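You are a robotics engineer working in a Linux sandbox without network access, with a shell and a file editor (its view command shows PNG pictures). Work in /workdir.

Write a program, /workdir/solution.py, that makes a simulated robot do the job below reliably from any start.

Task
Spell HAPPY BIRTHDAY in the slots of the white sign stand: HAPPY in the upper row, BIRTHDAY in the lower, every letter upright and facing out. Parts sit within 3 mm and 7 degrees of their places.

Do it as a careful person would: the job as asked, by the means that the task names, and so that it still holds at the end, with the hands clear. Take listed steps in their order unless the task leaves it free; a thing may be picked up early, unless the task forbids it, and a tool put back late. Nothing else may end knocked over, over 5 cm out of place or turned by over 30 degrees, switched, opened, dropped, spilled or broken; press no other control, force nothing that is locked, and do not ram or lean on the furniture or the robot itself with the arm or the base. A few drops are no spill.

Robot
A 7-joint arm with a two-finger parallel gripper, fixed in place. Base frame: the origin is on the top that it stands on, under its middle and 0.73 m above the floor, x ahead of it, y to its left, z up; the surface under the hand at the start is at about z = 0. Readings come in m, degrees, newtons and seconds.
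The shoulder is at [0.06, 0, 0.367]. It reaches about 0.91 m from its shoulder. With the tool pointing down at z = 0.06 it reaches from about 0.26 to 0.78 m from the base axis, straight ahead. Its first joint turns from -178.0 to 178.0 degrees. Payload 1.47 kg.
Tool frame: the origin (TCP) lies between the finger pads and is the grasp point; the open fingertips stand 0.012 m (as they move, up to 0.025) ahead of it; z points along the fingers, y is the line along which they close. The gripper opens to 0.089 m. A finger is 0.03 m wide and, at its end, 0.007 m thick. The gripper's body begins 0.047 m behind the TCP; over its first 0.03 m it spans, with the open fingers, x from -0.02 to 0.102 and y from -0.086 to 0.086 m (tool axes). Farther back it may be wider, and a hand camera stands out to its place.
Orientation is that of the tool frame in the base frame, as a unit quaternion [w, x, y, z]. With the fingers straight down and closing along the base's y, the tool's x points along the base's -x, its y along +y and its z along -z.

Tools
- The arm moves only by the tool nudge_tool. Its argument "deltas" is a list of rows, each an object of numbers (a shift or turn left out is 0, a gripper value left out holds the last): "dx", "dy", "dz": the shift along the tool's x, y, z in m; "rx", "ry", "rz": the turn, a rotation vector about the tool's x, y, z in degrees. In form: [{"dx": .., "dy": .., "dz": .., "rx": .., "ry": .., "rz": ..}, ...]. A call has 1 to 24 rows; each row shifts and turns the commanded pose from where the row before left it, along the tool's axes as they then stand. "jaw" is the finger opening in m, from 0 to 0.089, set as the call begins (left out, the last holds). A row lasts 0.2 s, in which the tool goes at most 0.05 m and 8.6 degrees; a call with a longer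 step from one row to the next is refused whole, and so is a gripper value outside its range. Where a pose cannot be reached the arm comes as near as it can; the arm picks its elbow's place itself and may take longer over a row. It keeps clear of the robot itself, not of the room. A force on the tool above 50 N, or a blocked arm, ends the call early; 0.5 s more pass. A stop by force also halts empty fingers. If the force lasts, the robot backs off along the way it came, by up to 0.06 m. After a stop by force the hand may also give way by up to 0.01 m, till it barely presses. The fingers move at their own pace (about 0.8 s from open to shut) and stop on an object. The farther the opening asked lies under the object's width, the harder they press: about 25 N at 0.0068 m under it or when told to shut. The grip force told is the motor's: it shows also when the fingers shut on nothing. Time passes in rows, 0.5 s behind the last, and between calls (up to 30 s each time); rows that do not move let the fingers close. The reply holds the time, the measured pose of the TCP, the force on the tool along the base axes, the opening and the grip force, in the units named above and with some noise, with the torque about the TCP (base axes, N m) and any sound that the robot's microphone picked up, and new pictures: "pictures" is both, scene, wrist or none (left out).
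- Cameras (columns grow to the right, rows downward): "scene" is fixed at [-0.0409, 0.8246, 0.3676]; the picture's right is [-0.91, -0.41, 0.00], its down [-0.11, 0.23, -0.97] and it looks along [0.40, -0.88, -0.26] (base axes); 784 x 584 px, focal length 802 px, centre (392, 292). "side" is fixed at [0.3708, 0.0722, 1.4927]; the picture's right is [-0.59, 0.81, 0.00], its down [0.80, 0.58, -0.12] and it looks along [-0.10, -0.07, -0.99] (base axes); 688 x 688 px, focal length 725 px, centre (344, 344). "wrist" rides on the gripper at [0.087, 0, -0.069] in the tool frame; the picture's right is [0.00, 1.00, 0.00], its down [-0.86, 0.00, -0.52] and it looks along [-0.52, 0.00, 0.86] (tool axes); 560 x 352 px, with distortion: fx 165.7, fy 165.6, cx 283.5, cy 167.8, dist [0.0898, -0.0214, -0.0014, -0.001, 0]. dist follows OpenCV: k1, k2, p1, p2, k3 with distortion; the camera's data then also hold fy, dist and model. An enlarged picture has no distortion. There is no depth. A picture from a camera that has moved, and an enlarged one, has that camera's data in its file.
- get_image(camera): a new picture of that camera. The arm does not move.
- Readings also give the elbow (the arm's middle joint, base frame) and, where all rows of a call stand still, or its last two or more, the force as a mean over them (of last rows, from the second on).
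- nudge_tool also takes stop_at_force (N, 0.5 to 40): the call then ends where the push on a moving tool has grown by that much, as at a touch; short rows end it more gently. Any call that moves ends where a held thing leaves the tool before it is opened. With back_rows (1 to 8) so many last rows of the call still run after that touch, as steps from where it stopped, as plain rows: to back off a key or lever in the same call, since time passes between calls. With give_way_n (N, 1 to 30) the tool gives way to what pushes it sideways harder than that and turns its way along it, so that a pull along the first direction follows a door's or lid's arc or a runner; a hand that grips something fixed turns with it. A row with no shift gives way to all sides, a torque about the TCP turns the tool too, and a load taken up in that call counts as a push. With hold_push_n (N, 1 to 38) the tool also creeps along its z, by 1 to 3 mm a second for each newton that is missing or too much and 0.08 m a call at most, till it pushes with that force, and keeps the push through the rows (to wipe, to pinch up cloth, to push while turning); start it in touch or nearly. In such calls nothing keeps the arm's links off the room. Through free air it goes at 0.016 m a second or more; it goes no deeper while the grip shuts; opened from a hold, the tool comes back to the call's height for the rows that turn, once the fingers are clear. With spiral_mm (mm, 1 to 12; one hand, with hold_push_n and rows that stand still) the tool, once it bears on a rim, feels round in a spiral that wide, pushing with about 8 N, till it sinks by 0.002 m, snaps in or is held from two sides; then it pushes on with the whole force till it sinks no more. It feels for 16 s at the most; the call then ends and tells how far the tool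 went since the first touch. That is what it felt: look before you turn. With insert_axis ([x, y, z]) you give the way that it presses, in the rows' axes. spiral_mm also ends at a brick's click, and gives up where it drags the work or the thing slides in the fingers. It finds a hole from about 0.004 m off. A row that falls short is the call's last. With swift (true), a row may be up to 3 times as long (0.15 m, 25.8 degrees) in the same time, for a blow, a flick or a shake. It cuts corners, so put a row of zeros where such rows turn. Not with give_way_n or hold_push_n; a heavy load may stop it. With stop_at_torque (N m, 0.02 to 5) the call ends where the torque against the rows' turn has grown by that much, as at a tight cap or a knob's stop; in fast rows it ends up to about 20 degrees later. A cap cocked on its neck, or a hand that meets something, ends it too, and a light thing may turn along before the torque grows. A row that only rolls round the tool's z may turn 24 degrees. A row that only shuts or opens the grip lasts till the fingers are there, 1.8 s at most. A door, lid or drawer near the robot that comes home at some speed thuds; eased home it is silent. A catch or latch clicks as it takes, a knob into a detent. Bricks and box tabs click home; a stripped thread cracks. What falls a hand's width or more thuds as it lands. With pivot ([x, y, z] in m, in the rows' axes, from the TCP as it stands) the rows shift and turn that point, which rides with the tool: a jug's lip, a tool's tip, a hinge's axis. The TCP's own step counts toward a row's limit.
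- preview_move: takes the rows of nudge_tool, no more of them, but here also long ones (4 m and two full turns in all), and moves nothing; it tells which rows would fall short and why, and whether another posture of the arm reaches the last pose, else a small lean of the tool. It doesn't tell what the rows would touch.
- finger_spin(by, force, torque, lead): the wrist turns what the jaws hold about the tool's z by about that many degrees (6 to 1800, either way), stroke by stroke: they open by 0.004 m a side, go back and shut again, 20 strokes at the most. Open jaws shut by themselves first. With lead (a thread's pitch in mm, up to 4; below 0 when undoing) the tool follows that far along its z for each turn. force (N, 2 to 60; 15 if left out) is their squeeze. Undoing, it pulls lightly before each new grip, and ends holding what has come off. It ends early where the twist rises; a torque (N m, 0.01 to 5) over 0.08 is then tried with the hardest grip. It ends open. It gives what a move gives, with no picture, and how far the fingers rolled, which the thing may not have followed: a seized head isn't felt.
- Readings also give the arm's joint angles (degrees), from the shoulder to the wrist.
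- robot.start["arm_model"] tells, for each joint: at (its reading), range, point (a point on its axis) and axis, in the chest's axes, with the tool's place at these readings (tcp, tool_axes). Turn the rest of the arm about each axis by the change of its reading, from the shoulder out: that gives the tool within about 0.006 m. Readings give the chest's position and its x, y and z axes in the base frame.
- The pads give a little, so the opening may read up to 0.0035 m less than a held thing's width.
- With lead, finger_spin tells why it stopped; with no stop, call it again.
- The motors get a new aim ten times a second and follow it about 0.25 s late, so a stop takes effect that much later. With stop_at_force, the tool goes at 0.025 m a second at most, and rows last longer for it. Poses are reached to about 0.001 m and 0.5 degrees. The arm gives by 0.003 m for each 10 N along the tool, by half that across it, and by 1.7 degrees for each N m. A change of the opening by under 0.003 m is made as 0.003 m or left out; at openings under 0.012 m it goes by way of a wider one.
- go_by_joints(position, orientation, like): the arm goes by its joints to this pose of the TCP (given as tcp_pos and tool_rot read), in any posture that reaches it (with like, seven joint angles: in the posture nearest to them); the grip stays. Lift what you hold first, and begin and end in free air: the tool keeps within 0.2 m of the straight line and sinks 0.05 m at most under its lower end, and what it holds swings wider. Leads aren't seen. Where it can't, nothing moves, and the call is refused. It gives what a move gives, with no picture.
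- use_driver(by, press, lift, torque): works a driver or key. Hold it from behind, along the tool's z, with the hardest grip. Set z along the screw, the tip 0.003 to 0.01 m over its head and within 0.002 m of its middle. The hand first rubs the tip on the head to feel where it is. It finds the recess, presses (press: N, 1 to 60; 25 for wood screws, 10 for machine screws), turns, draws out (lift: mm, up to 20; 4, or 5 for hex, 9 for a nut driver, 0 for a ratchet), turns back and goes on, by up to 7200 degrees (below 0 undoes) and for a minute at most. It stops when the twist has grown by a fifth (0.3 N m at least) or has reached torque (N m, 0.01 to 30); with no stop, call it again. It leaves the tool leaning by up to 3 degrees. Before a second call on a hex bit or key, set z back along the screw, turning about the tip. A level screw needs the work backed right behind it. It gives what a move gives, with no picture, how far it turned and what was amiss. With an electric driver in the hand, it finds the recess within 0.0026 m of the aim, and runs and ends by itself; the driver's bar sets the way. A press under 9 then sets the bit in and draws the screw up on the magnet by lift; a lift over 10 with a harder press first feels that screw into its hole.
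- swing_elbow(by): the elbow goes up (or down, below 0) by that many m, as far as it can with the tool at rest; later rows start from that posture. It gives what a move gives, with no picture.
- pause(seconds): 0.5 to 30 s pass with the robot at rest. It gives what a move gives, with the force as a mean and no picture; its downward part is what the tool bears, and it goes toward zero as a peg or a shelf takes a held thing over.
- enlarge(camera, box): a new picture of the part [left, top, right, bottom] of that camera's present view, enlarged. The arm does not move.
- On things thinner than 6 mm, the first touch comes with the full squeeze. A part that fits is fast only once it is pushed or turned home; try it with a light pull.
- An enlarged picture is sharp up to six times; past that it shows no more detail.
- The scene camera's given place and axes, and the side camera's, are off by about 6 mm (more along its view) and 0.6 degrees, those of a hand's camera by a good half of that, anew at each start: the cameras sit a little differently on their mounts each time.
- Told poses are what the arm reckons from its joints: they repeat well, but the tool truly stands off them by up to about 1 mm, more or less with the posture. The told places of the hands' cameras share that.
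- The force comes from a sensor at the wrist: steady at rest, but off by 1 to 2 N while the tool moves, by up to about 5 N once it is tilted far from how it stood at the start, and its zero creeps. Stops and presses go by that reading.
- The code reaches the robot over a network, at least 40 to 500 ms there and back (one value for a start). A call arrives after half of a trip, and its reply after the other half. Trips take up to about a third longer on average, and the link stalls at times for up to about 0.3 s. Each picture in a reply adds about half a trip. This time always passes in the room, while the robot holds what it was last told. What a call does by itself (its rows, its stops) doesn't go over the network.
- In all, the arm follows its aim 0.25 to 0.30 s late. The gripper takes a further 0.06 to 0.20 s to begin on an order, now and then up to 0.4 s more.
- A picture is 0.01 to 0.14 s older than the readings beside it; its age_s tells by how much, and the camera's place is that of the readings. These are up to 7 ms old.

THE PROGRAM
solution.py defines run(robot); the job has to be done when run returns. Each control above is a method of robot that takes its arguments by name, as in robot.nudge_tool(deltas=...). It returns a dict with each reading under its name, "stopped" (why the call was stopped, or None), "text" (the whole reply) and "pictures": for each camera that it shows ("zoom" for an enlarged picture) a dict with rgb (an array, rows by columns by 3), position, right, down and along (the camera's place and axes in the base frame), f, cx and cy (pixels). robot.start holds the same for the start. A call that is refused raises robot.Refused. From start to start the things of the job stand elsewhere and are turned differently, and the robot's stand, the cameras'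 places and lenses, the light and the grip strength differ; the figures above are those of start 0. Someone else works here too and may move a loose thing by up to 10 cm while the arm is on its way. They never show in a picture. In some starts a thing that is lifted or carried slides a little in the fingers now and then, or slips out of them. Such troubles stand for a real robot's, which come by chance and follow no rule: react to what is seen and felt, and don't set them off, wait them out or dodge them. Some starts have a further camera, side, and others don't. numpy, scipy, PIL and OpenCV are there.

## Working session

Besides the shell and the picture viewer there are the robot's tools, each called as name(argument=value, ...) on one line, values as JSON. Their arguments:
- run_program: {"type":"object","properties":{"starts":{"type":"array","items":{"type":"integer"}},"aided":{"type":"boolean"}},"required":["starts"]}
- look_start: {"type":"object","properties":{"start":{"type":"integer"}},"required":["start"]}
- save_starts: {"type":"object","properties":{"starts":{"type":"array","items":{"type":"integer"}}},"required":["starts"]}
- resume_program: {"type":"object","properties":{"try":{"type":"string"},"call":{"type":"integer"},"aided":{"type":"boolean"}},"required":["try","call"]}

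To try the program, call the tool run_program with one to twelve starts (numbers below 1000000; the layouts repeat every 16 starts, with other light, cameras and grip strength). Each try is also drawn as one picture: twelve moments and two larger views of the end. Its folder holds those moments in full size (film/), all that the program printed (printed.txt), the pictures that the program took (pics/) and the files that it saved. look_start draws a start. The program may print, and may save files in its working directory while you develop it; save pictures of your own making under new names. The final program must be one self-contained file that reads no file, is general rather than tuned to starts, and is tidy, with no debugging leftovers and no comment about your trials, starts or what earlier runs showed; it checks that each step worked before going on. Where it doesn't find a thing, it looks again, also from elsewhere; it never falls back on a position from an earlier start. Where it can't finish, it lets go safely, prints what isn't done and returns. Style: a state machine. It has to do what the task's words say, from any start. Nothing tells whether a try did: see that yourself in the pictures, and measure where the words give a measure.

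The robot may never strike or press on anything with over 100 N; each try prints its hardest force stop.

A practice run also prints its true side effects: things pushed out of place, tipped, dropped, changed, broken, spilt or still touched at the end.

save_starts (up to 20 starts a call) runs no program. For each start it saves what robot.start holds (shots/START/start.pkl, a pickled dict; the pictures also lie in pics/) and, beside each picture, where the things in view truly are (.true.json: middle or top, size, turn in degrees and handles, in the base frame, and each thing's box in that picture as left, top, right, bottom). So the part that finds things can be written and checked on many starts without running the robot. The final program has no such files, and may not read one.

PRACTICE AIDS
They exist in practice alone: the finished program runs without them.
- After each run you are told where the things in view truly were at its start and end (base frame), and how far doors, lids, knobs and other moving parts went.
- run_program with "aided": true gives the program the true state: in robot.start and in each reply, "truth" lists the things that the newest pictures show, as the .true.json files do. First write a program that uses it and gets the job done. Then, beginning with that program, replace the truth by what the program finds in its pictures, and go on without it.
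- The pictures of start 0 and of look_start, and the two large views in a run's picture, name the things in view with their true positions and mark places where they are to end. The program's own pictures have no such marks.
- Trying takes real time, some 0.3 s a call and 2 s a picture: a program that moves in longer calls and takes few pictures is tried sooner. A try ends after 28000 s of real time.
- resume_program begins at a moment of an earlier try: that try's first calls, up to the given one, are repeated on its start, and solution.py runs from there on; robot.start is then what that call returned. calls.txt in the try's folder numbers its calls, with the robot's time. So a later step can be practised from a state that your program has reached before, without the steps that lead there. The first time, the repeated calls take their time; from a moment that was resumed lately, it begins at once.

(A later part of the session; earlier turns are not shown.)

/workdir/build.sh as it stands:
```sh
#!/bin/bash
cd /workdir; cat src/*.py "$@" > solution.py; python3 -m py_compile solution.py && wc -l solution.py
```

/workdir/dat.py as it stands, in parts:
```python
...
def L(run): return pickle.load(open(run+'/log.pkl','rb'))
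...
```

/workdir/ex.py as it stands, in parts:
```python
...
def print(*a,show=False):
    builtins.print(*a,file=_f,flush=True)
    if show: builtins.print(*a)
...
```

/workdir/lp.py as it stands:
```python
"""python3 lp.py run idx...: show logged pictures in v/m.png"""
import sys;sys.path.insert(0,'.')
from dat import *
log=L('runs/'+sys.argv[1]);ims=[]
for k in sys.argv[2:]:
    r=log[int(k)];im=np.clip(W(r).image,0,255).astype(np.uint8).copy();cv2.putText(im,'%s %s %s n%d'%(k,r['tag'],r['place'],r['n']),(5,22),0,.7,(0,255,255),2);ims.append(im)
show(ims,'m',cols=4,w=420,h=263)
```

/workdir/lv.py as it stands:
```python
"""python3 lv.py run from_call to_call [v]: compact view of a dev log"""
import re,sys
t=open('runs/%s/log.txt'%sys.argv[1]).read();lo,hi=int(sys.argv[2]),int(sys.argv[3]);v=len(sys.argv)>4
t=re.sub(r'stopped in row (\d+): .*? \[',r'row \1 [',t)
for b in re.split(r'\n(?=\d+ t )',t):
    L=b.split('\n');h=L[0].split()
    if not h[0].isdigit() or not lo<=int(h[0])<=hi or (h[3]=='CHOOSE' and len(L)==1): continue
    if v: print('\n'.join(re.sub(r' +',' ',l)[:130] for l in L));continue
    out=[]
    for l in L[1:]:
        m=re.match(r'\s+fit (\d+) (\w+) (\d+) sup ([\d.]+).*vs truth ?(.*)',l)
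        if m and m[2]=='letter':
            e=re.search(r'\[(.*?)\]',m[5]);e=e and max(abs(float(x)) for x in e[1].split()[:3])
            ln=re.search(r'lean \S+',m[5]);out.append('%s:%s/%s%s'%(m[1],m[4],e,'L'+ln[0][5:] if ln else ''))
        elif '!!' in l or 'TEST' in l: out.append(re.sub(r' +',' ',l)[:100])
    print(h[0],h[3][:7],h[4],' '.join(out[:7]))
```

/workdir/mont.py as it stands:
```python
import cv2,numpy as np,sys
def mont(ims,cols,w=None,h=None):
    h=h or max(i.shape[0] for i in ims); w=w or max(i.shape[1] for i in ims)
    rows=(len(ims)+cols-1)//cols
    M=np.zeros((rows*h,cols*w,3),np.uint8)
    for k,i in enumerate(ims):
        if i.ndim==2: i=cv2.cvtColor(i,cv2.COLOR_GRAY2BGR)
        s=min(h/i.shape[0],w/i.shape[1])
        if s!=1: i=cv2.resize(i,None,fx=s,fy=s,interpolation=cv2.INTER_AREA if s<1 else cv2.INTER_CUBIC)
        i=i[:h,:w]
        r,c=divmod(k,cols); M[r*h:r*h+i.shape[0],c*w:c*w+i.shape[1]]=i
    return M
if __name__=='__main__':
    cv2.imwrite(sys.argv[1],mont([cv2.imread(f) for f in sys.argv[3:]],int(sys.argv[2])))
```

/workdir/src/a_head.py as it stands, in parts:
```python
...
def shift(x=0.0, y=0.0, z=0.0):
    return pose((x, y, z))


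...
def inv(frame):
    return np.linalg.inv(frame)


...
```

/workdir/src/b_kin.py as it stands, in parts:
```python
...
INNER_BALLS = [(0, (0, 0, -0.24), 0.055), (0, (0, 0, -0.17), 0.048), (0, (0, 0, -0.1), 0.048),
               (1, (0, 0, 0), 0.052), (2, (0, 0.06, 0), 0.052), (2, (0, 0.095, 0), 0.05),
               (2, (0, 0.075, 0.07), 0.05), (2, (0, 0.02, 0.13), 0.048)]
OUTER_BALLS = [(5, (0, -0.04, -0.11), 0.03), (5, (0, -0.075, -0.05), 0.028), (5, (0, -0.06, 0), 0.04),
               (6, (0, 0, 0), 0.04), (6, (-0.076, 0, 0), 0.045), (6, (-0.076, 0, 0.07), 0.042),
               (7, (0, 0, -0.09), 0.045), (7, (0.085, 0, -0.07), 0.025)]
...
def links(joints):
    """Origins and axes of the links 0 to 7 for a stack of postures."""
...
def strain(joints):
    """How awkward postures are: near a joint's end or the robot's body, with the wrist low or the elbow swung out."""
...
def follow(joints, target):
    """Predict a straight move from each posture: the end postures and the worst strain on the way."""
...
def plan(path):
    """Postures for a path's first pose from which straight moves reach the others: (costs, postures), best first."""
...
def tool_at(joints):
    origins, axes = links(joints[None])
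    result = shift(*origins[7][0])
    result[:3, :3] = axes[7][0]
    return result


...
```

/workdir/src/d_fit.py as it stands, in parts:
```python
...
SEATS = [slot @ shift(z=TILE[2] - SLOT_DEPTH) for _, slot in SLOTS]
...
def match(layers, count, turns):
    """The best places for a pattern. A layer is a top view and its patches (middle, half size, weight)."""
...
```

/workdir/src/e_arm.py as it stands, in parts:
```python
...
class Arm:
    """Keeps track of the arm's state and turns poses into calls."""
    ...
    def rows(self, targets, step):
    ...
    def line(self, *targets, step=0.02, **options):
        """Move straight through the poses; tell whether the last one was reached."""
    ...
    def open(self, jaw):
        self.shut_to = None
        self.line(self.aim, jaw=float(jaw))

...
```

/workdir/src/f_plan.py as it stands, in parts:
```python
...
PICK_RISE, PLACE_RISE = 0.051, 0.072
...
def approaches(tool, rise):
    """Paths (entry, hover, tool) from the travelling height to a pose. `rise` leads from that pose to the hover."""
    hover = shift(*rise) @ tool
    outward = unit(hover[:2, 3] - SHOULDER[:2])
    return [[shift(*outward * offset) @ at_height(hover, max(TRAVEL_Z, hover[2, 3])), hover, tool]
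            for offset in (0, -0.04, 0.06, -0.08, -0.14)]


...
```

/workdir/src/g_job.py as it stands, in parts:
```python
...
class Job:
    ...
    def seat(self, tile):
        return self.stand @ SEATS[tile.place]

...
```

```bash
cd /workdir; python3 - <<'EOF'
import re
t=open('runs/030_start68/log.txt').read()
for b in re.split(r'\n(?=\d+ t )',t):
    if re.match(r'\d+ t \S+ INSERT 0 ',b):
        for l in b.split('\n')[:34]:
            l=re.sub(r' +',' ',l);l=re.sub(r'stopped in row (\d+): .*? \[',r'row \1 [',l);l=re.sub(r'fit \d+ (\w+) 1 sup (\S+) moved \[.*?\] vs truth',r'\1 \2',l);print(l[:120])
EOF
python3 lv.py 030_start70 690 730 v | cut -c1-140 | grep -v "letter 1 sup.*lean" | tail -22
```

```text
60 t 162.3 INSERT 0 [ 23. -9. -14. 168. 155. -24. 125.]
 letter 1.00 [-1.3 0. -0.1 -0.2 2.2 0.2] 1
 sign 1.00 [-0.9 0.6 0.3 -0.1 -0.2 1.1] 0
 short 63 [ -5.1 0.4 -29.5 0.1 0.1 -0. ] [ 24. 0. -6. 169. 146. -18. 144.] time_s: 166.1 tcp_pos: [0.1957, -0.0406, 0.10
 letter 1.00 [-1. 0. 0.8 -0.3 0.2 0.1] 1
 sign 0.98 [-1.1 0.5 0.6 -0.1 -0.1 1. ] 0
 short 67 [ -6.1 -0.4 -32.6 0.1 -0.2 -0.2] [ 24. -1. -4. 169. 146. -19. 145.] time_s: 171.2 tcp_pos: [0.1948, -0.0413, 0
 letter 0.96 [-0.5 -0.6 0.5 -0.1 0.3 -0.2] 1
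 sign 1.00 [-1.2 0.5 0.9 -0.2 -0.2 1.1] 0
 short 71 [ -5.9 0. -31.9 -0.1 0.4 0.3] [ 23. -1. -4. 169. 148. -18. 143.] time_s: 176.3 tcp_pos: [0.1953, -0.0392, 0.11
 letter 1.00 [-0.6 -0.2 -0.4 -0.2 -0.5 0.3] 2
 sign 0.96 [-1. 0.9 0.5 -0.2 -0.2 1.1] 0
 76 nudge_tool row 7 [0.1963, -0.0402, 0.0731] F [-0.3, 0.2, 0.2] T [0.0, -0.02, 0.01] 0.012
 77 nudge_tool row 3 [0.1964, -0.0402, 0.0731] F [-0.2, -0.1, 0.5] T [0.03, 0.05, 0.0] 0.012
 letter 0.96 [-0.7 -0. 0.7 -0.2 -0.1 -0.2] 1
 sign 1.00 [-1.3 0.4 0.8 -0.2 -0.1 0.9] 0
 short 81 [ -5.8 0.8 -33.4 0. 0.1 -0. ] [ 45. -1. -26. 169. 146. -19. 146.] time_s: 192.8 tcp_pos: [0.1953, -0.0393, 0.1
 letter 1.00 [ 0.2 -1.4 0.3 -0.3 -0.4 -0.2] 1
 sign 0.96 [-0.8 -0.5 0.9 -0.2 -0.2 1. ] 0
 short 85 [ -6.5 -0.6 -35.2 0.1 -0.2 -0. ] [ 44. -2. -25. 169. 146. -20. 146.] time_s: 197.9 tcp_pos: [0.1937, -0.0398, 
 letter 1.00 [-0.9 -0.1 0.4 -0.2 -0.3 0. ] 1
 sign 0.96 [-1.5 0.9 0.6 -0.2 -0.1 1.1] 0
 short 89 [ -5.6 0.7 -28.1 -0.3 -0.1 0.2] [ 44. 0. -24. 170. 144. -17. 149.] time_s: 203.2 tcp_pos: [0.1962, -0.0413, 0.
 letter 1.00 [-1.4 -0.2 0.4 -0.4 0.2 -0.1] 1
 sign 0.96 [-1.6 0.3 0.6 -0.1 -0.1 1. ] 0
 short 93 [ -6.6 -0.5 -35.4 0.3 0.2 -0.1] [ 43. -2. -24. 169. 148. -20. 143.] time_s: 208.2 tcp_pos: [0.1946, -0.038, 0.
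 letter 1.00 [-0.7 -0.3 0.2 -0.1 -0.1 0. ] 2
 sign 1.00 [-1.3 0.9 0.8 -0.1 -0.2 1. ] 0
 98 nudge_tool row 7 [0.1964, -0.0411, 0.0731] F [0.0, 0.0, 0.4] T [0.05, 0.03, -0.01] 0.012
 99 nudge_tool row 2 [0.1964, -0.041, 0.0731] F [0.0, -0.3, 0.2] T [0.07, 0.03, -0.01] 0.012
 letter 0.92 [-0.6 -0.6 0.1 0.1 -0.3 -0.1] 2
 sign 0.90 [-0.9 0.6 0.7 -0.2 -0.2 1. ] 0
 short 103 [ -6.2 0.7 -32. -0.2 -0.1 0.2] [ 40. -1. -20. 169. 146. -19. 146.] time_s: 223.9 tcp_pos: [0.1954, -0.0395, 0
 letter 1.00 [-0.9 -0.4 0.5 -0.3 -0.2 0. ] 2
198 t 435.0 INSERT 0 [ -46. -4. 8. 163. -164. -26. 40.]
 letter 1.00 [-0.1 -0.5 -0.9 -0.2 2.5 0. ] 1
 sign 0.97 [-0.8 0.9 -0. -0.1 -0. 1.1] 0
 202 nudge_tool None [0.1952, -0.0425, 0.0709] F [0.5, 0.3, -0.5] T [-0.04, 0.07, 0.01] 0.012
 203 nudge_tool None [0.1953, -0.0426, 0.0643] F [0.3, 0.1, -0.3] T [-0.02, 0.05, 0.0] 0.012
 !! 719 put_down 3 Setback something lies where the T was to be put down [0.46 0.24 0.1 ]
719 t 1554.1 BACK_OFF 3 [ 33. 21. -2. 133. -0. 23. -147.]
720 t 1555.7 PUT_DOWN 3 [ 33. 9. -1. 131. -1. 38. -147.]
 fit 254 letter 1 sup 1.00 moved [-0.2 -0.5 -0.3 0.3 -0.1 -0.1] vs truth [ -0.9 0.7 137.5 0.7 1.1 89.8] 0
 fit 255 letter 1 sup 1.00 moved [-0.1 1.4 1. -0.9 -0.3 -0.1] vs truth [ 0.6 -1. -1. -0.9 -0.5 0.4] 2
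 725 nudge_tool None [0.332, -0.3145, 0.0578] F [-0.8, -0.5, -1.2] T [0.07, -0.11, 0.0] 0.028
 726 nudge_tool row 12 [0.3322, -0.3147, 0.0503] F [-0.3, -0.1, -0.8] T [0.01, -0.07, 0.01] 0.028
728 t 1571.3 EXAMINE 3 [ -12. 2. -37. 140. -1. 37. -109.]
 fit 259 letter 4 sup 0.85 moved [-0. 0.1 -0.3 -0.3 0.1 1.7] vs truth [-0.7 -0.3 -0.1 -0.1 0. -0.3] 0
 fit 259 letter 1 sup 0.92 moved [-0. -0.2 0.2 0.2 -0.1 -0.6] vs truth [-0.7 -0.5 0.1 0.2 -0. -0.9] 0
 fit 259 letter 1 sup 0.92 moved [ 0.3 -0. 0.4 0. 0. 0.2] vs truth [-0.4 -0.3 0.3 -0.1 0.1 -0.1] 0
 fit 259 letter 1 sup 0.97 moved [0.3 0.7 0.4 0. 0.3 0.4] vs truth [-0.4 0.4 0.3 -0. 0.3 0.1] 0
 fit 259 letter 1 sup 0.91 moved [-0.2 -0.4 0.5 0.1 0.1 0.4] vs truth [-0.9 -0.7 0.4 0. 0.1 0. ] 0
 fit 259 letter 4 sup 0.85 moved [-0. -0. 0. -0. 0. -0.] vs truth [-0.7 -0.3 -0.1 -0.1 0. -0.3] 0
 fit 261 letter 6 sup 0.84 moved [-0.1 -0. 0.2 0.1 -0. -0. ] vs truth [-0.8 -0.3 0.2 -0. 0. -0.4] 0
 fit 261 letter 1 sup 0.92 moved [ 0. -0.3 0.1 0.2 -0.1 -0.5] vs truth [-0.8 -0.6 0.3 0.2 -0.1 -0.9] 0
 fit 261 letter 1 sup 0.92 moved [ 0.5 -0.1 0.3 0. 0.1 0.2] vs truth [-0.3 -0.4 0.5 0. 0.2 -0.2] 0
 fit 261 letter 1 sup 0.97 moved [ 0.4 0.7 0.2 -0.1 0.3 0.4] vs truth [-0.4 0.4 0.4 -0.1 0.4 0.1] 0
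 fit 261 letter 1 sup 0.91 moved [-0.2 -0.3 0.4 0. 0.1 0.4] vs truth [-1. -0.6 0.5 0. 0.1 -0. ] 0
 fit 261 letter 1 sup 0.91 moved [-0.3 0.2 0.5 0.1 -0.1 0.9] vs truth [-1.1 -0.1 0.6 0.1 -0.1 0.5] 0
 fit 261 letter 1 sup 0.97 moved [-0.1 0.3 -0.2 -0.4 0. 0.2] vs truth [-0.9 -0. -0. -0.4 0.1 -0.2] 0
 fit 261 letter 6 sup 0.84 moved [-0. 0. -0. -0. 0. -0.] vs truth [-0.8 -0.3 0.1 -0. 0. -0.4] 0
```

```bash
cd /workdir && python3 lv.py 030_start66 200 430 | cut -c1-130; python3 lv.py 030_start74 560 1011 | cut -c1-130 | grep -v "CHECK\|CARRY"
```

```text
276 PICK 3 
276 MAKE_RO 3  !! 276 make_room 3 Setback there is no room to grip the T [ 0.19 -0.04 0.16]
276 BACK_OF 3 
276 PICK 4 50:0.98/0.4
284 CARRY 4  !! 286 carry 4 Dropped the tile has slipped out of the fingers [ 0.32 -0.1 0.13]
286 BACK_OF 4 
287 SEARCH 4 
315 EXAMINE 4 67:0.94/0.4L63/62 67:0.88/0.4L62/62 67:0.91/0.3L63/62 67:0.92/0.3L63/62 67:0.96/0.3L62/62 67:0.94/0.4L63/62 69:0.91/
328 PICK 4 70:0.95/0.6L63/62
335 PUT_DOW 4 71:1.00/1.4L62/62 72:1.00/1.6
343 EXAMINE 4 76:0.89/0.4 76:1.00/0.8 76:0.95/0.4 76:0.84/0.5 76:0.95/0.7 76:0.89/0.4 78:0.92/0.6
356 PICK 4 79:1.00/1.3
362 CARRY 4 
364 INSERT 4 80:1.00/0.3
371 CHECK 4 82:0.94/2.1
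373 PICK 5 83:0.94/1.5
379 CARRY 5 
381 INSERT 5 84:1.00/0.6
388 CHECK 5 86:1.00/1.7
390 PICK 6 87:0.98/1.1
396 CARRY 6 
398 INSERT 6 88:1.00/0.6
406 CHECK 6 90:1.00/2.1
408 PICK 7 91:0.91/1.2
414 CARRY 7 
416 INSERT 7 92:1.00/0.8
423 CHECK 7 94:0.96/1.6
425 PICK 3 
425 MAKE_RO 3  !! 425 make_room 3 Setback there is no room to grip the T [ 0.43 -0.12 0.19]
425 BACK_OF 3 
425 PICK 8 95:0.91/1.3
597 PICK 9 189:0.98/0.3L90/90
606 PUT_DOW 9 190:1.00/1.2L90/90 191:0.82/3.5 191:0.91/4.8
615 EXAMINE 9 195:0.52/5.2 195:0.92/5.5 195:0.97/5.2 195:0.94/3.4 195:0.18/4.9 195:0.70/5.2 197:0.34/8.2
627 PICK 9 198:0.34/11.4 198:0.95/0.8
635 INSERT 9 199:1.00/0.9
644 PICK 10 202:1.00/1.6
652 INSERT 10 203:1.00/0.7
661 PICK 11 206:0.34/27.0 206:0.53/27.2
665 SEARCH 11 
693 EXAMINE 11 223:0.25/186.0 223:0.21/185.9 223:0.40/186.2 223:0.45/185.8 223:0.18/186.3 223:0.24/186.2
701 EXAMINE 11 227:0.22/8.7 227:0.06/9.0 227:0.33/8.7 227:0.45/8.6 227:0.17/9.1 227:0.35/10.5
709 EXAMINE 11 231:0.18/179.9 231:0.11/179.5 231:0.23/180.4 231:0.28/180.0 231:0.17/179.2 231:0.19/180.3
717 EXAMINE 11 235:0.43/4.9 235:0.50/4.8 235:0.45/4.8 235:0.55/4.8 235:0.53/5.3 235:0.66/1.1 237:0.79/1.2
729 PICK 11 238:1.00/1.2
737 INSERT 11 239:1.00/1.4
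746 PICK 12 242:0.85/1.2 754 TEST DROP 12 [ 0.33 -0.31 0.19]
754 BACK_OF 12 
754 SEARCH 12 
782 EXAMINE 12 259:0.89/0.7L90/90 259:0.81/0.5L91/90 259:0.92/0.5L90/90 259:0.92/0.9L89/90 259:0.89/1.0L90/90 259:0.88/0.7L90/90 2
794 PICK 12 262:1.00/0.7L90/90
800 PUT_DOW 12 263:0.88/1.5L90/90 264:0.96/2.9L90/90
809 EXAMINE 12 268:0.87/0.3L89/92 268:0.87/0.5L88/92 268:0.93/0.3L88/92 268:0.85/0.2L89/92 268:0.93/0.7L89/92 268:0.88/0.3L89/92 2
821 PICK 12 271:1.00/0.8L91/92
827 PUT_DOW 12 272:0.95/0.8L91/92 273:0.88/0.3
837 EXAMINE 12 277:0.72/1.1 277:0.82/1.6 277:0.97/1.4 277:0.97/1.1 277:0.38/0.7 277:0.85/1.3 279:0.47/8.2
850 PICK 12 280:0.09/69.9 280:0.22/73.6
854 SEARCH 12 
882 EXAMINE 12 297:0.76/0.9 297:0.92/1.1 297:0.94/1.1 297:0.86/1.3 297:0.50/1.0 297:0.90/0.9 299:0.51/28.3
894 PICK 12 300:0.05/87.6 300:0.21/77.3
898 SEARCH 12 
926 EXAMINE 12 317:0.78/1.4 317:0.94/1.3 317:0.98/1.5 317:0.83/1.8 317:0.53/1.3 317:0.92/1.4 319:0.67/10.0
939 PICK 12 320:0.38/12.5 320:0.38/12.4
943 SEARCH 12 
972 EXAMINE 12 337:0.75/0.8 337:0.27/1.2 337:0.94/0.7 337:0.97/1.1 337:0.90/1.1 337:0.92/0.9 339:0.66/2.8
985 PICK 12 340:0.98/0.4
993 INSERT 12 341:0.91/0.7
1002 INSPECT 12 347:0.95/1.1 347:0.88/0.6 347:0.91/1.2 347:0.90/0.7 347:0.95/0.6 347:0.87/0.7 347:0.96/0.7
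1010 FINISH 12 
```

```bash
cd /workdir && cat > /tmp/t56.py <<'EOF'
from dat import *
import re
def pairs(j):
    o,a=links(np.array([j],float))
    P=lambda B:(np.array([o[k][0]+a[k][0]@np.array(c,float) for k,c,_ in B]),np.array([r for *_,r in B]))
    (i,ir),(u,ur)=P(INNER_BALLS),P(OUTER_BALLS);D=np.linalg.norm(i[:,None]-u[None],axis=-1)-ir[:,None]-ur;k=np.unravel_index(D.argmin(),D.shape);return round(D.min()*1000),k,o[7][0].round(3),strain(np.array([j],float)).round()
for j in ([23,-9,-14,168,155,-24,125],[24,0,-6,169,146,-18,144],[45,-1,-26,169,146,-19,146],[-46,-4,8,163,-164,-26,40]): print(j,pairs(j))
log=L('runs/030_start68');r=[x for x in log if x['tag']=='insert'][0];seat=r['stand']@SEATS[0];tool=seat@inv(r['hold'])
for path in approaches(tool,seat[:3,2]*PLACE_RISE)[:2]:
    c,s=plan(path);print(c[:10].round(),s[:10].round())
j=np.array([[23,-9,-14,168,155,-24,125.]]);j2,w=follow(j,tool);print(j2,w,pairs(j2[0]))
# all shortfalls
for f in sorted(glob.glob('runs/0[23]*/log.txt')):
    for l in open(f):
        m=re.match(r'\s+short (\d+) \[(.*?)\] \[(.*?)\]',l)
        if m and np.abs([float(x) for x in m[2].split()][:3]).max()>3:
            j=[float(x) for x in m[3].split()];print(f[5:17],m[1],m[2][:20],np.array(j).astype(int),pairs(j)[:3])
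EOF
python3 - < /tmp/t56.py | cut -c1-190 | sed 's/np.int64//g' | awk 'NR<28 || !seen[$1]++'; grep -m1 "short 63" runs/030_start68/log.txt | cut -c1-400
```

```text
[23, -9, -14, 168, 155, -24, 125] (38, ((3), (4)), array([ 0.2 , -0.04,  0.13]), array([63.]))
[24, 0, -6, 169, 146, -18, 144] (41, ((3), (4)), array([ 0.19, -0.04,  0.11]), array([53.]))
[45, -1, -26, 169, 146, -19, 146] (41, ((3), (4)), array([ 0.2 , -0.04,  0.11]), array([56.]))
[-46, -4, 8, 163, -164, -26, 40] (54, ((4), (4)), array([ 0.2 , -0.05,  0.13]), array([45.]))
[71. 72. 72. 73. 74. 75. 76. 80. 84. 90.] [[ 26. -23. -18. 165. 157. -41. 120.]
 [ 30. -24. -21. 166. 155. -41. 123.]
 [ 35. -25. -24. 166. 153. -42. 126.]
 [ 39. -26. -27. 166. 151. -43. 129.]
 [ 43. -27. -30. 167. 149. -44. 132.]
 [ 47. -28. -33. 167. 147. -45. 135.]
 [ 21. -22. -14. 165. 159. -40. 117.]
 [ 51. -30. -36. 167. 145. -46. 138.]
 [ 16. -22. -11. 165. 161. -40. 114.]
 [ 54. -31. -38. 168. 143. -47. 141.]]
[177. 179. 179. 180. 181. 183. 184. 186. 186. 189.] [[ 21. -32.  -8. 172. 163. -43. 120.]
 [ 25. -32. -10. 172. 161. -44. 123.]
 [ 17. -31.  -5. 172. 165. -43. 117.]
 [ 29. -33. -12. 172. 160. -44. 126.]
 [ 32. -33. -15. 173. 158. -45. 129.]
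 [ 36. -34. -17. 173. 156. -46. 132.]
 [ 40. -35. -19. 173. 155. -47. 135.]
 [ 43. -36. -22. 174. 153. -47. 138.]
 [ 13. -31.  -3. 172. 166. -42. 114.]
 [ 47. -37. -24. 174. 152. -48. 141.]]
[[ 45.69  14.03 -25.93 168.99 140.21  -1.98 153.04]] [73.91] (41, ((0), (6)), array([ 0.19, -0.04,  0.06]), array([61.]))
025_start24/ 592  3.6  1.8 -1.1 -0.3  [  20   57   -1   86   57   78 -145] (284, ((7), (0)), array([0.49, 0.35, 0.08]))
025_start24/ 593 -3.7 -0.7  1.   0.3  [  19   44    0   91   55   83 -137] (276, ((7), (0)), array([0.49, 0.35, 0.18]))
025_start24/ 786  6.5 -2.9 -0.2 -0.2  [ 32  -2   2 144   1  37 -76] (181, ((7), (0)), array([0.39, 0.22, 0.19]))
025_start27/ 472  -2.    0.1 -35.2  - [ 64  82   0  24   3  67 152] (340, ((7), (0)), array([0.38, 0.68, 0.1 ]))
026_start41/ 895  5.9 -5.   0.4 -0.1  [-37   3  16 140  -1  38 -43] (187, ((7), (0)), array([ 0.44, -0.14,  0.18]))
026_start8/l 1701  6.7 -2.7 -3.3  0.   [ 21  33  -8 126 -62  66 156] (256, ((7), (0)), array([ 0.47, -0.09,  0.12]))
027_start3/l 443  0.4  1.1 -4.2 -0.5  [-57  19  12 140 -12  46 -38] (195, ((7), (0)), array([ 0.27, -0.23,  0.08]))
027_start41/ 272  3.8  2.3 -0.6 -0.2  [-53  27  -1 104   0  50  50] (276, ((7), (0)), array([ 0.39, -0.45,  0.19]))
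030_start68/ 63  -5.1   0.4 -29.5    [ 24   0  -6 169 146 -18 144] (41, ((3), (4)), array([ 0.19, -0.04,  0.11]))
030_start71/ 225 -8.5 27.   5.1  4.3  [  4 -78 -51 181 -57  75 -50] (42, ((3), (3)), array([ 0.22, -0.11,  0.19]))
    short 63 [ -5.1   0.4 -29.5   0.1   0.1  -0. ] [ 24.   0.  -6. 169. 146. -18. 144.] time_s: 166.1 tcp_pos: [0.1957, -0.0406, 0.1066] tool_rot: [0.062, 0.723, 0.685, -0.064] ft_force: [0.1, -0.1, 0.2] torque: [0.03, 0.02, -0.01] grip_width: 0.012 grip_force: 18.3 joint angles: [24.4, 0.2, -6.0, 168.7, 146.4, -17.6, 144.1] elbow: [0.1111, 0.017
```

```bash
cd /workdir && sed -n 57,66p runs/030_start68/calls.txt; cat > dev/cont.py <<'EOF'

def run(robot):
    np.set_printoptions(suppress=True,precision=1,linewidth=200)
    print(robot.start['text'][:900])
    robot.start['pictures']=robot.get_image(camera='wrist')['pictures']
    arm=Arm(robot);target=arm.tool@shift(.0051,-.0004,.0295)
    for k in range(4):
        print(robot.preview_move(deltas=arm.rows([target],.012))['text'][:400])
        ok=arm.line(target,step=(.012,.012,.003,.003)[k],stop_at_force=5);print(ok,(inv(target)@arm.tool)[:3,3]*1000,arm.joints)
EOF
./build.sh dev/cont.py
```

```text
57 155.0 s go_by_joints
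58 160.5 s go_by_joints
59 162.3 s nudge_tool
60 162.7 s enlarge
61 163.4 s enlarge
62 166.1 s nudge_tool
63 167.5 s nudge_tool
64 167.9 s enlarge
65 168.6 s enlarge
66 171.2 s nudge_tool
1811 solution.py
```

resume_program(try="runs/030_start68", call=62)

```text
start 68: the program ran to its end; ended at 176 s after 9 calls; force stops 0; side effects: sign tile5 is still touched; picture: runs/031_start68/film.png
truly, at the start (base frame, m): sign stand middle [0.219, -0.168, 0.033], turned -94.0 degrees; letter tile middle [0.31, -0.515, 0.035], turned -91.0 degrees; letter tile middle [0.265, 0.047, 0.035], turned -90.0 degrees; letter tile middle [0.375, 0.233, 0.035], turned 90.0 degrees; letter tile middle [0.42, -0.454, 0.035], turned -91.0 degrees; letter tile middle [0.311, -0.391, 0.035], turned -91.0 degrees; letter tile middle [0.419, -0.578, 0.035], turned -91.0 degrees; letter tile middle [0.265, 0.171, 0.035], turned -90.0 degrees; letter tile middle [0.375, 0.109, 0.035], turned -90.0 degrees; letter tile middle [0.265, 0.233, 0.035], turned 90.0 degrees; letter tile middle [0.375, 0.047, 0.035], turned -90.0 degrees; letter tile middle [0.42, -0.516, 0.035], turned -91.0 degrees; letter tile middle [0.309, -0.577, 0.035], turned -91.0 degrees; letter tile middle [0.375, 0.171, 0.035], turned -90.0 degrees; spare letter middle [0.31, -0.453, 0.035], turned -91.0 degrees; spare letter middle [0.421, -0.392, 0.035], turned -91.0 degrees
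truly, at the end (base frame, m): sign stand middle [0.219, -0.168, 0.033], turned -94.0 degrees; letter tile middle [0.31, -0.515, 0.035], turned -91.0 degrees; letter tile middle [0.265, 0.047, 0.035], turned -90.0 degrees; letter tile middle [0.375, 0.233, 0.035], turned 90.0 degrees; letter tile middle [0.42, -0.454, 0.035], turned -91.0 degrees; letter tile middle [0.311, -0.391, 0.035], turned -91.0 degrees; letter tile middle [0.195, -0.044, 0.083], turned -93.0 degrees; letter tile middle [0.265, 0.171, 0.035], turned -90.0 degrees; letter tile middle [0.375, 0.109, 0.035], turned -90.0 degrees; letter tile middle [0.265, 0.233, 0.035], turned 90.0 degrees; letter tile middle [0.375, 0.047, 0.035], turned -90.0 degrees; letter tile middle [0.42, -0.516, 0.035], turned -91.0 degrees; letter tile middle [0.309, -0.577, 0.035], turned -91.0 degrees; letter tile middle [0.375, 0.171, 0.035], turned -90.0 degrees; spare letter middle [0.265, 0.109, 0.035], turned -90.0 degrees; left letter board middle [0.345, 0.14, 0.01], turned -90.0 degrees
time_s: 165.3
tcp_pos: [0.1952, -0.0404, 0.1072]
tool_rot: [0.063, 0.722, 0.686, -0.065]
ft_force: [0.2, -0.1, 0.3]
torque: [0.02, 0.02, -0.01]
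grip_width: 0.012
grip_force: 18.8
joint angles: [24.0, 0.1, -5.3, 168.8, 146.4, -17.7, 144.4]
elbow: [0.1098, 0.017, 0.66]
out of reach, approached as far as the arm can: row 4 (row 4: the arm would meet the robot's body; short by 0.007 m and 0.0 degrees)
joints allow a turn about the tool's z of: [0.0, -40.0]
chest position: [-0.0001, 0.0, 0.3673]
chest axes: [[1.0, 0.0, 0.0], [0.0, 1.0, 0.0], [0.0, 0.0, 1.0]]
would fall short: row 1, 2, 3 (row 1: the arm would meet the robot's body; short by 0.01 m and 0.0 degrees; another posture of the arm reaches the last pose)
False [ -5.    0.4 -29.3] [ 24.1   0.2  -5.3 168.8 146.3 -17.7 144.5]
would fall short: row 1, 2, 3 (row 1: the arm would meet the robot's body; short by 0.01 m and 0.0 degrees; another posture of the arm reaches the last pose)
False [ -5.    0.4 -29.3] [ 24.1   0.2  -5.3 168.8 146.3 -17.7 144.5]
would fall short: row 1, 2, 3 (row 1: the arm would meet the robot's body; short by 0.01 m and 0.0 degrees; another posture of the arm reaches the last pose)
False [ -5.    0.4 -29.3] [ 24.1   0.2  -5.3 168.8 146.3 -17.7 144.5]
would fall short: row 1, 2, 3 (row 1: the arm would meet the robot's body; short by 0.01 m and 0.0 degrees; another posture of the arm reaches the last pose)
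False [ -5.    0.4 -29.3] [ 24.1   0.2  -5.3 168.8 146.3 -17.7 144.5]
```

```bash
cd /workdir && cat > /tmp/t57.py <<'EOF'
from dat import *
import re
def pairs(j):
    o,a=links(np.array([j],float))
    P=lambda B:(np.array([o[k][0]+a[k][0]@np.array(c,float) for k,c,_ in B]),np.array([r for *_,r in B]))
    (i,ir),(u,ur)=P(INNER_BALLS),P(OUTER_BALLS);D=np.linalg.norm(i[:,None]-u[None],axis=-1)-ir[:,None]-ur;k=np.unravel_index(D.argmin(),D.shape);return round(D.min()*1000),int(k[0]),int(k[1])
out=[]
for f in sorted(glob.glob('runs/0[23]*/log.txt')):
    for b in re.split(r'\n(?=\d+ t )',open(f).read()):
        m=re.match(r'\d+ t \S+ INSERT (\d+) \[(.*?)\]',b)
        if m:
            j=np.array([float(x) for x in m[2].split()]);T=tool_at(j)
            if np.linalg.norm(T[:2,3])>.3: continue
            js=[j]+[follow(j[None],shift(z=-d)@T)[0][0] for d in (.025,.05,.072)]
            out.append((min(pairs(x)[0] for x in js),f[5:16],m[1],j.astype(int),[pairs(x) for x in js],b.count('short'),b.count('sign')))
seen=set()
for o in sorted(out,key=first)[:60]:
    k=(int(o[1].split('start')[1].strip('/l'))%16,o[2],np.sign(o[3][4]),o[5]>0)
    if k not in seen: seen.add(k);print(*o)
EOF
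python3 - < /tmp/t57.py | cut -c1-170
```

```text
36 023_start36 0 [ 23  -9 -14 168 156 -25 125] [(37, 3, 4), (38, 3, 4), (42, 0, 6), (36, 0, 6)] 0 16
38 030_start68 0 [ 23  -9 -14 168 155 -24 125] [(38, 3, 4), (39, 3, 4), (43, 3, 4), (40, 0, 6)] 13 16
42 027_start12 0 [-45 -24  18 176  28  33  42] [(52, 3, 2), (49, 3, 2), (46, 3, 1), (42, 3, 1)] 0 1
42 030_start68 10 [  2   2   3 161 122 -38 -28] [(80, 4, 1), (67, 4, 1), (55, 3, 1), (42, 2, 2)] 0 1
47 030_start68 1 [ 23  -9 -26 167 150 -24 -62] [(47, 3, 4), (47, 3, 4), (52, 3, 4), (52, 0, 6)] 0 9
49 023_start36 0 [ -43   -4    6  163 -164  -26   41] [(56, 1, 6), (54, 1, 6), (54, 0, 6), (49, 0, 6)] 0 1
50 023_start45 0 [ 24  -5  -3 164 161 -25 126] [(55, 3, 4), (55, 3, 4), (55, 0, 6), (50, 0, 6)] 0 16
51 024_start45 0 [ -32   -4   10  163 -162  -26   48] [(52, 4, 4), (52, 4, 4), (53, 4, 4), (51, 0, 6)] 0 1
52 023_start45 1 [ 20  -6 -10 165 157 -24 118] [(52, 3, 4), (52, 3, 4), (57, 3, 4), (52, 0, 6)] 0 1
53 023_start34 0 [  71  -26  -84  162  135  -39 -142] [(73, 1, 6), (71, 1, 6), (70, 3, 1), (53, 3, 1)] 0 1
55 028_start3/ 2 [-15 -20 -23 174  -9  27  60] [(78, 3, 3), (77, 3, 3), (76, 3, 2), (55, 3, 1)] 1 5
55 028_start39 2 [-35 -22 -19 175 -10  29  50] [(73, 3, 3), (72, 3, 3), (74, 3, 3), (55, 3, 1)] 0 1
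57 030_start68 2 [  9  -8 -25 165 150 -23 -76] [(57, 3, 4), (57, 3, 4), (61, 3, 4), (66, 2, 4)] 0 1
58 023_start36 1 [  71   28 -120  167 -137  -36    4] [(60, 3, 4), (58, 3, 4), (60, 3, 4), (59, 0, 6)] 0 2
60 021_start8/ 7 [ 59 -29  -2 177  -8  40 -24] [(63, 3, 3), (60, 3, 3), (61, 3, 3), (67, 3, 3)] 0 2
60 023_start36 2 [  57   24 -115  163 -139  -35   -2] [(67, 1, 7), (66, 1, 7), (65, 0, 7), (60, 0, 7)] 0 1
60 025_start27 6 [ 55 -27   0 177   0  30 -40] [(63, 3, 3), (60, 3, 3), (62, 3, 3), (67, 3, 3)] 0 1
61 023_start45 8 [-19 -35  -1 174  10  44  60] [(78, 3, 3), (71, 3, 2), (65, 3, 2), (61, 3, 2)] 0 3
62 021_start12 1 [ -33  -22   -3  177   -2   25 -118] [(63, 3, 3), (62, 3, 3), (66, 3, 3), (69, 2, 2)] 0 3
62 023_start39 2 [-48 -23   0 177   0  25  48] [(63, 3, 3), (62, 3, 3), (65, 3, 3), (71, 3, 3)] 0 1
62 025_start19 2 [-31 -22   0 177   0  25  59] [(63, 3, 3), (62, 3, 3), (66, 3, 3), (71, 2, 3)] 0 1
62 026_start12 1 [-35 -22   0 177   0  25  60] [(63, 3, 3), (62, 3, 3), (66, 3, 3), (71, 2, 3)] 0 2
63 026_start3/ 2 [ -30  -21   -2  177   -2   25 -121] [(63, 3, 3), (63, 3, 3), (67, 3, 3), (71, 2, 3)] 0 11
64 023_start45 9 [ -19  -34   -4  175   -4   39 -112] [(73, 3, 3), (66, 3, 3), (64, 3, 3), (65, 3, 3)] 0 1
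65 030_start66 9 [  27  -47  -48  174  -44   51 -150] [(67, 2, 7), (66, 1, 7), (65, 1, 7), (65, 0, 7)] 0 3
68 023_start36 8 [-22 -35 -15 174  -2  44  62] [(78, 3, 3), (71, 3, 3), (68, 3, 3), (68, 3, 3)] 0 3
68 023_start45 5 [ -47  -20   -2  176   -2   24 -140] [(68, 3, 3), (68, 3, 3), (72, 3, 3), (76, 2, 3)] 0 1
68 025_start27 7 [  24   -2    9  158 -159  -21   98] [(78, 4, 4), (75, 4, 4), (69, 5, 4), (68, 5, 4)] 0 1
69 023_start36 9 [ -19  -35  -21  174  -19   40 -109] [(78, 3, 3), (72, 3, 3), (69, 3, 3), (69, 3, 3)] 0 1
69 026_start3/ 2 [-31 -18  -5 172   9  30  45] [(88, 3, 3), (85, 3, 2), (80, 3, 2), (69, 3, 1)] 0 1
72 023_start45 2 [  59   45 -105  169 -114  -48  -20] [(74, 3, 4), (74, 3, 4), (74, 0, 7), (72, 0, 7)] 0 1
73 028_start3/ 1 [ 22 -41 -65 175 -60  44 -77] [(73, 3, 3), (75, 3, 3), (78, 3, 3), (95, 2, 3)] 0 3
74 023_start37 7 [ 132   16  -92  153 -149  -32  -76] [(81, 1, 7), (80, 1, 7), (78, 0, 7), (74, 0, 7)] 0 3
74 023_start45 3 [  52   21 -101  160 -138  -31    0] [(81, 1, 7), (82, 1, 7), (76, 0, 7), (74, 0, 7)] 0 2
75 023_start47 12 [  26  -30    0  173    0   38 -110] [(83, 3, 3), (77, 3, 3), (75, 3, 3), (76, 3, 3)] 0 3
76 023_start37 6 [ 56 -23   0 174   0  29 -33] [(78, 3, 3), (76, 3, 3), (77, 3, 3), (81, 3, 3)] 0 2
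76 023_start39 0 [ -8  -2  -4 160 159 -23 103] [(76, 3, 4), (76, 3, 4), (80, 3, 4), (79, 0, 6)] 0 2
77 023_start36 3 [-61 -18   3 172  16  41  22] [(83, 3, 2), (80, 3, 2), (79, 3, 2), (77, 3, 1)] 0 3
77 023_start42 0 [-115   11   -4  165  -97  -33    7] [(106, 4, 4), (101, 2, 3), (84, 2, 3), (77, 2, 3)] 0 4
78 023_start34 1 [  62   17 -104  161 -144  -29  112] [(82, 3, 4), (82, 3, 4), (82, 0, 6), (78, 0, 6)] 0 4
78 027_start3/ 1 [ 26 -48 -70 174 -66  50 -73] [(78, 3, 3), (82, 3, 3), (91, 3, 3), (108, 3, 3)] 1 12
```

```bash
cd /workdir && python3 lv.py 030_start70 706 719 v | cut -c1-150; grep -n "^    7[01][0-9] nudge" runs/030_start70/log.txt | cut -c1-260; python3 lv.py 030_start74 837 850 v | cut -c1-130; python3 lp.py 030_start74 274 275 276 277 278 279 280 299
```

```text
708 t 1533.9 PUT_DOWN 3 [-12. -35. 1. 172. 0. 43. -6.]
 fit 250 letter 1 sup 0.88 moved [ 0.1 -0.1 0.5 1.5 0.3 0.1] vs truth [-0.2 0. -0.3 1.4 0.2 -0.2] 0
 fit 251 letter 1 sup 1.00 moved [-0.1 0.3 0.1 -0. -0. -0.1] vs truth [-0.1 -0.3 -0.7 0. 0. 0.1] 1
 713 nudge_tool row 2 [0.3309, -0.3727, 0.1022] F [-0.6, -0.3, 0.2] T [0.07, -0.06, 0.0] 0.028
 !! 713 put_down 3 Setback something lies where the T was to be put down [ 0.33 -0.37 0.1 ]
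713 t 1542.5 BACK_OFF 3 [-47. 23. -6. 129. 3. 29. -27.]
714 t 1544.8 PUT_DOWN 3 [-46. 11. -8. 128. 1. 42. -26.]
 fit 252 letter 1 sup 1.00 moved [ 0.2 -0.4 -0.3 -0. 0. -0. ] vs truth [ 0. -0.6 -0.9 -0.1 -0.1 -0.5] 1
 fit 253 letter 1 sup 0.91 moved [ 0. -0.5 -0.4 1. -0.1 0.1] vs truth [ 0.3 -0.9 50.8 0.7 -0.9 -89.9] 0
 719 nudge_tool row 2 [0.455, 0.2372, 0.1027] F [-0.2, -0.7, 0.3] T [0.08, -0.02, 0.0] 0.028
 !! 719 put_down 3 Setback something lies where the T was to be put down [0.46 0.24 0.1 ]
719 t 1554.1 BACK_OFF 3 [ 33. 21. -2. 133. -0. 23. -147.]
504:    713 nudge_tool stopped in row 2: the force on the tool changed by as much as was asked; the commanded pose now lies on the row's line, as far along as the tool got [0.3309, -0.3727, 0.1022] F [-0.6, -0.3, 0.2] T [0.07, -0.06, 0.0] 0.028
510:    719 nudge_tool stopped in row 2: the force on the tool changed by as much as was asked; the commanded pose now lies on the row's line, as far along as the tool got [0.455, 0.2372, 0.1027] F [-0.2, -0.7, 0.3] T [0.08, -0.02, 0.0] 0.028
837 t 1779.6 EXAMINE 12 [ 28. 20. -9. 130. -60. 69. 147.]
 fit 277 letter 4 sup 0.72 moved [ 0.1 0.1 0.5 -0.2 -0.1 -2.4] vs truth [ 1.1 1. 1.1 -0. -2.4 0.8] 1
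 fit 277 letter 1 sup 0.82 moved [ 0.5 0.1 0.1 -0. 0.8 -0.3] vs truth [ 1.6 1.1 1.3 -0.1 -1.7 0.5] 1
 fit 277 letter 1 sup 0.97 moved [ 0.4 -0.1 0. -0.1 0.8 -0.6] vs truth [ 1.4 1. 1.2 -0.1 -1.6 0.3] 1
 fit 277 letter 1 sup 0.97 moved [-0.5 0.1 -0. 0.3 1. -0.4] vs truth [ 0.5 1.1 1.1 0.2 -1.4 0.5] 1
 fit 277 letter 1 sup 0.38 moved [-0.4 -0.9 -0.4 -0.3 -1.8 0.5] vs truth [ 0.7 0.1 0.7 -0.3 -4.3 1.4] 1
 fit 277 letter 3 sup 0.85 moved [ 0.3 0. -0.1 0. 0.8 -0.6] vs truth [ 1.3 1.1 1.1 0. -1.6 0.3] 1
 fit 279 letter 6 sup 0.47 moved [-0.3 -0. 0.2 -0. -0.8 0.6] vs truth [-6.9 -8.2 1.2 -0. -2.5 -1.1] 2
 fit 279 letter 1 sup 0.82 moved [ 0.6 0.1 0.1 -0.1 0.8 -0.3] vs truth [-6.4 -8.2 1.3 -0.1 -1.7 -1.4] 2
 fit 279 letter 1 sup 0.97 moved [ 0.4 -0. -0. -0.1 0.9 -0.6] vs truth [-6.6 -8.2 1.2 -0.1 -1.6 -1.7] 2
 fit 279 letter 1 sup 0.97 moved [-0.5 0. -0. 0.2 1. -0.4] vs truth [-7.5 -8.2 1.1 0.2 -1.4 -1.5] 2
 fit 279 letter 1 sup 0.42 moved [-0.8 -0.8 -0.3 1.1 -0.1 -0.1] vs truth [-7.7 -9. 0.9 1.1 -2.6 -1.2] 2
 fit 279 letter 1 sup 0.21 moved [ 0.1 -1.1 1.3 -0.9 -0.1 -0.5] vs truth [-6.9 -9.4 2.5 -0.9 -2.5 -1.7] 2
 fit 279 letter 1 sup 0.02 moved [-0.5 0.3 0.3 -0.1 -0.5 -0. ] vs truth [-7.4 -8. 1.5 -0.2 -3. -1.2] 2
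 fit 279 letter 3 sup 0.86 moved [ 0.3 0. -0.2 0. 0.8 -0.6] vs truth [-6.6 -8.2 1.1 0. -1.6 -1.7] 2
850 t 1807.2 PICK 12 [-16. 15. -6. 128. 13. 42. 54.]
 fit 280 letter 1 sup 0.09 moved [-1.1 -2.3 0. -0.3 -0. -1. ] vs truth [-69.9 -60.2 1. -0.5 -1.6 -17.7] 2
 fit 280 letter 1 sup 0.22 moved [-4.7 -3.2 0. -4.9 -1.4 -7. ] vs truth [-73.6 -60. 1. -5.2 -2.3 -23.7] 2
```

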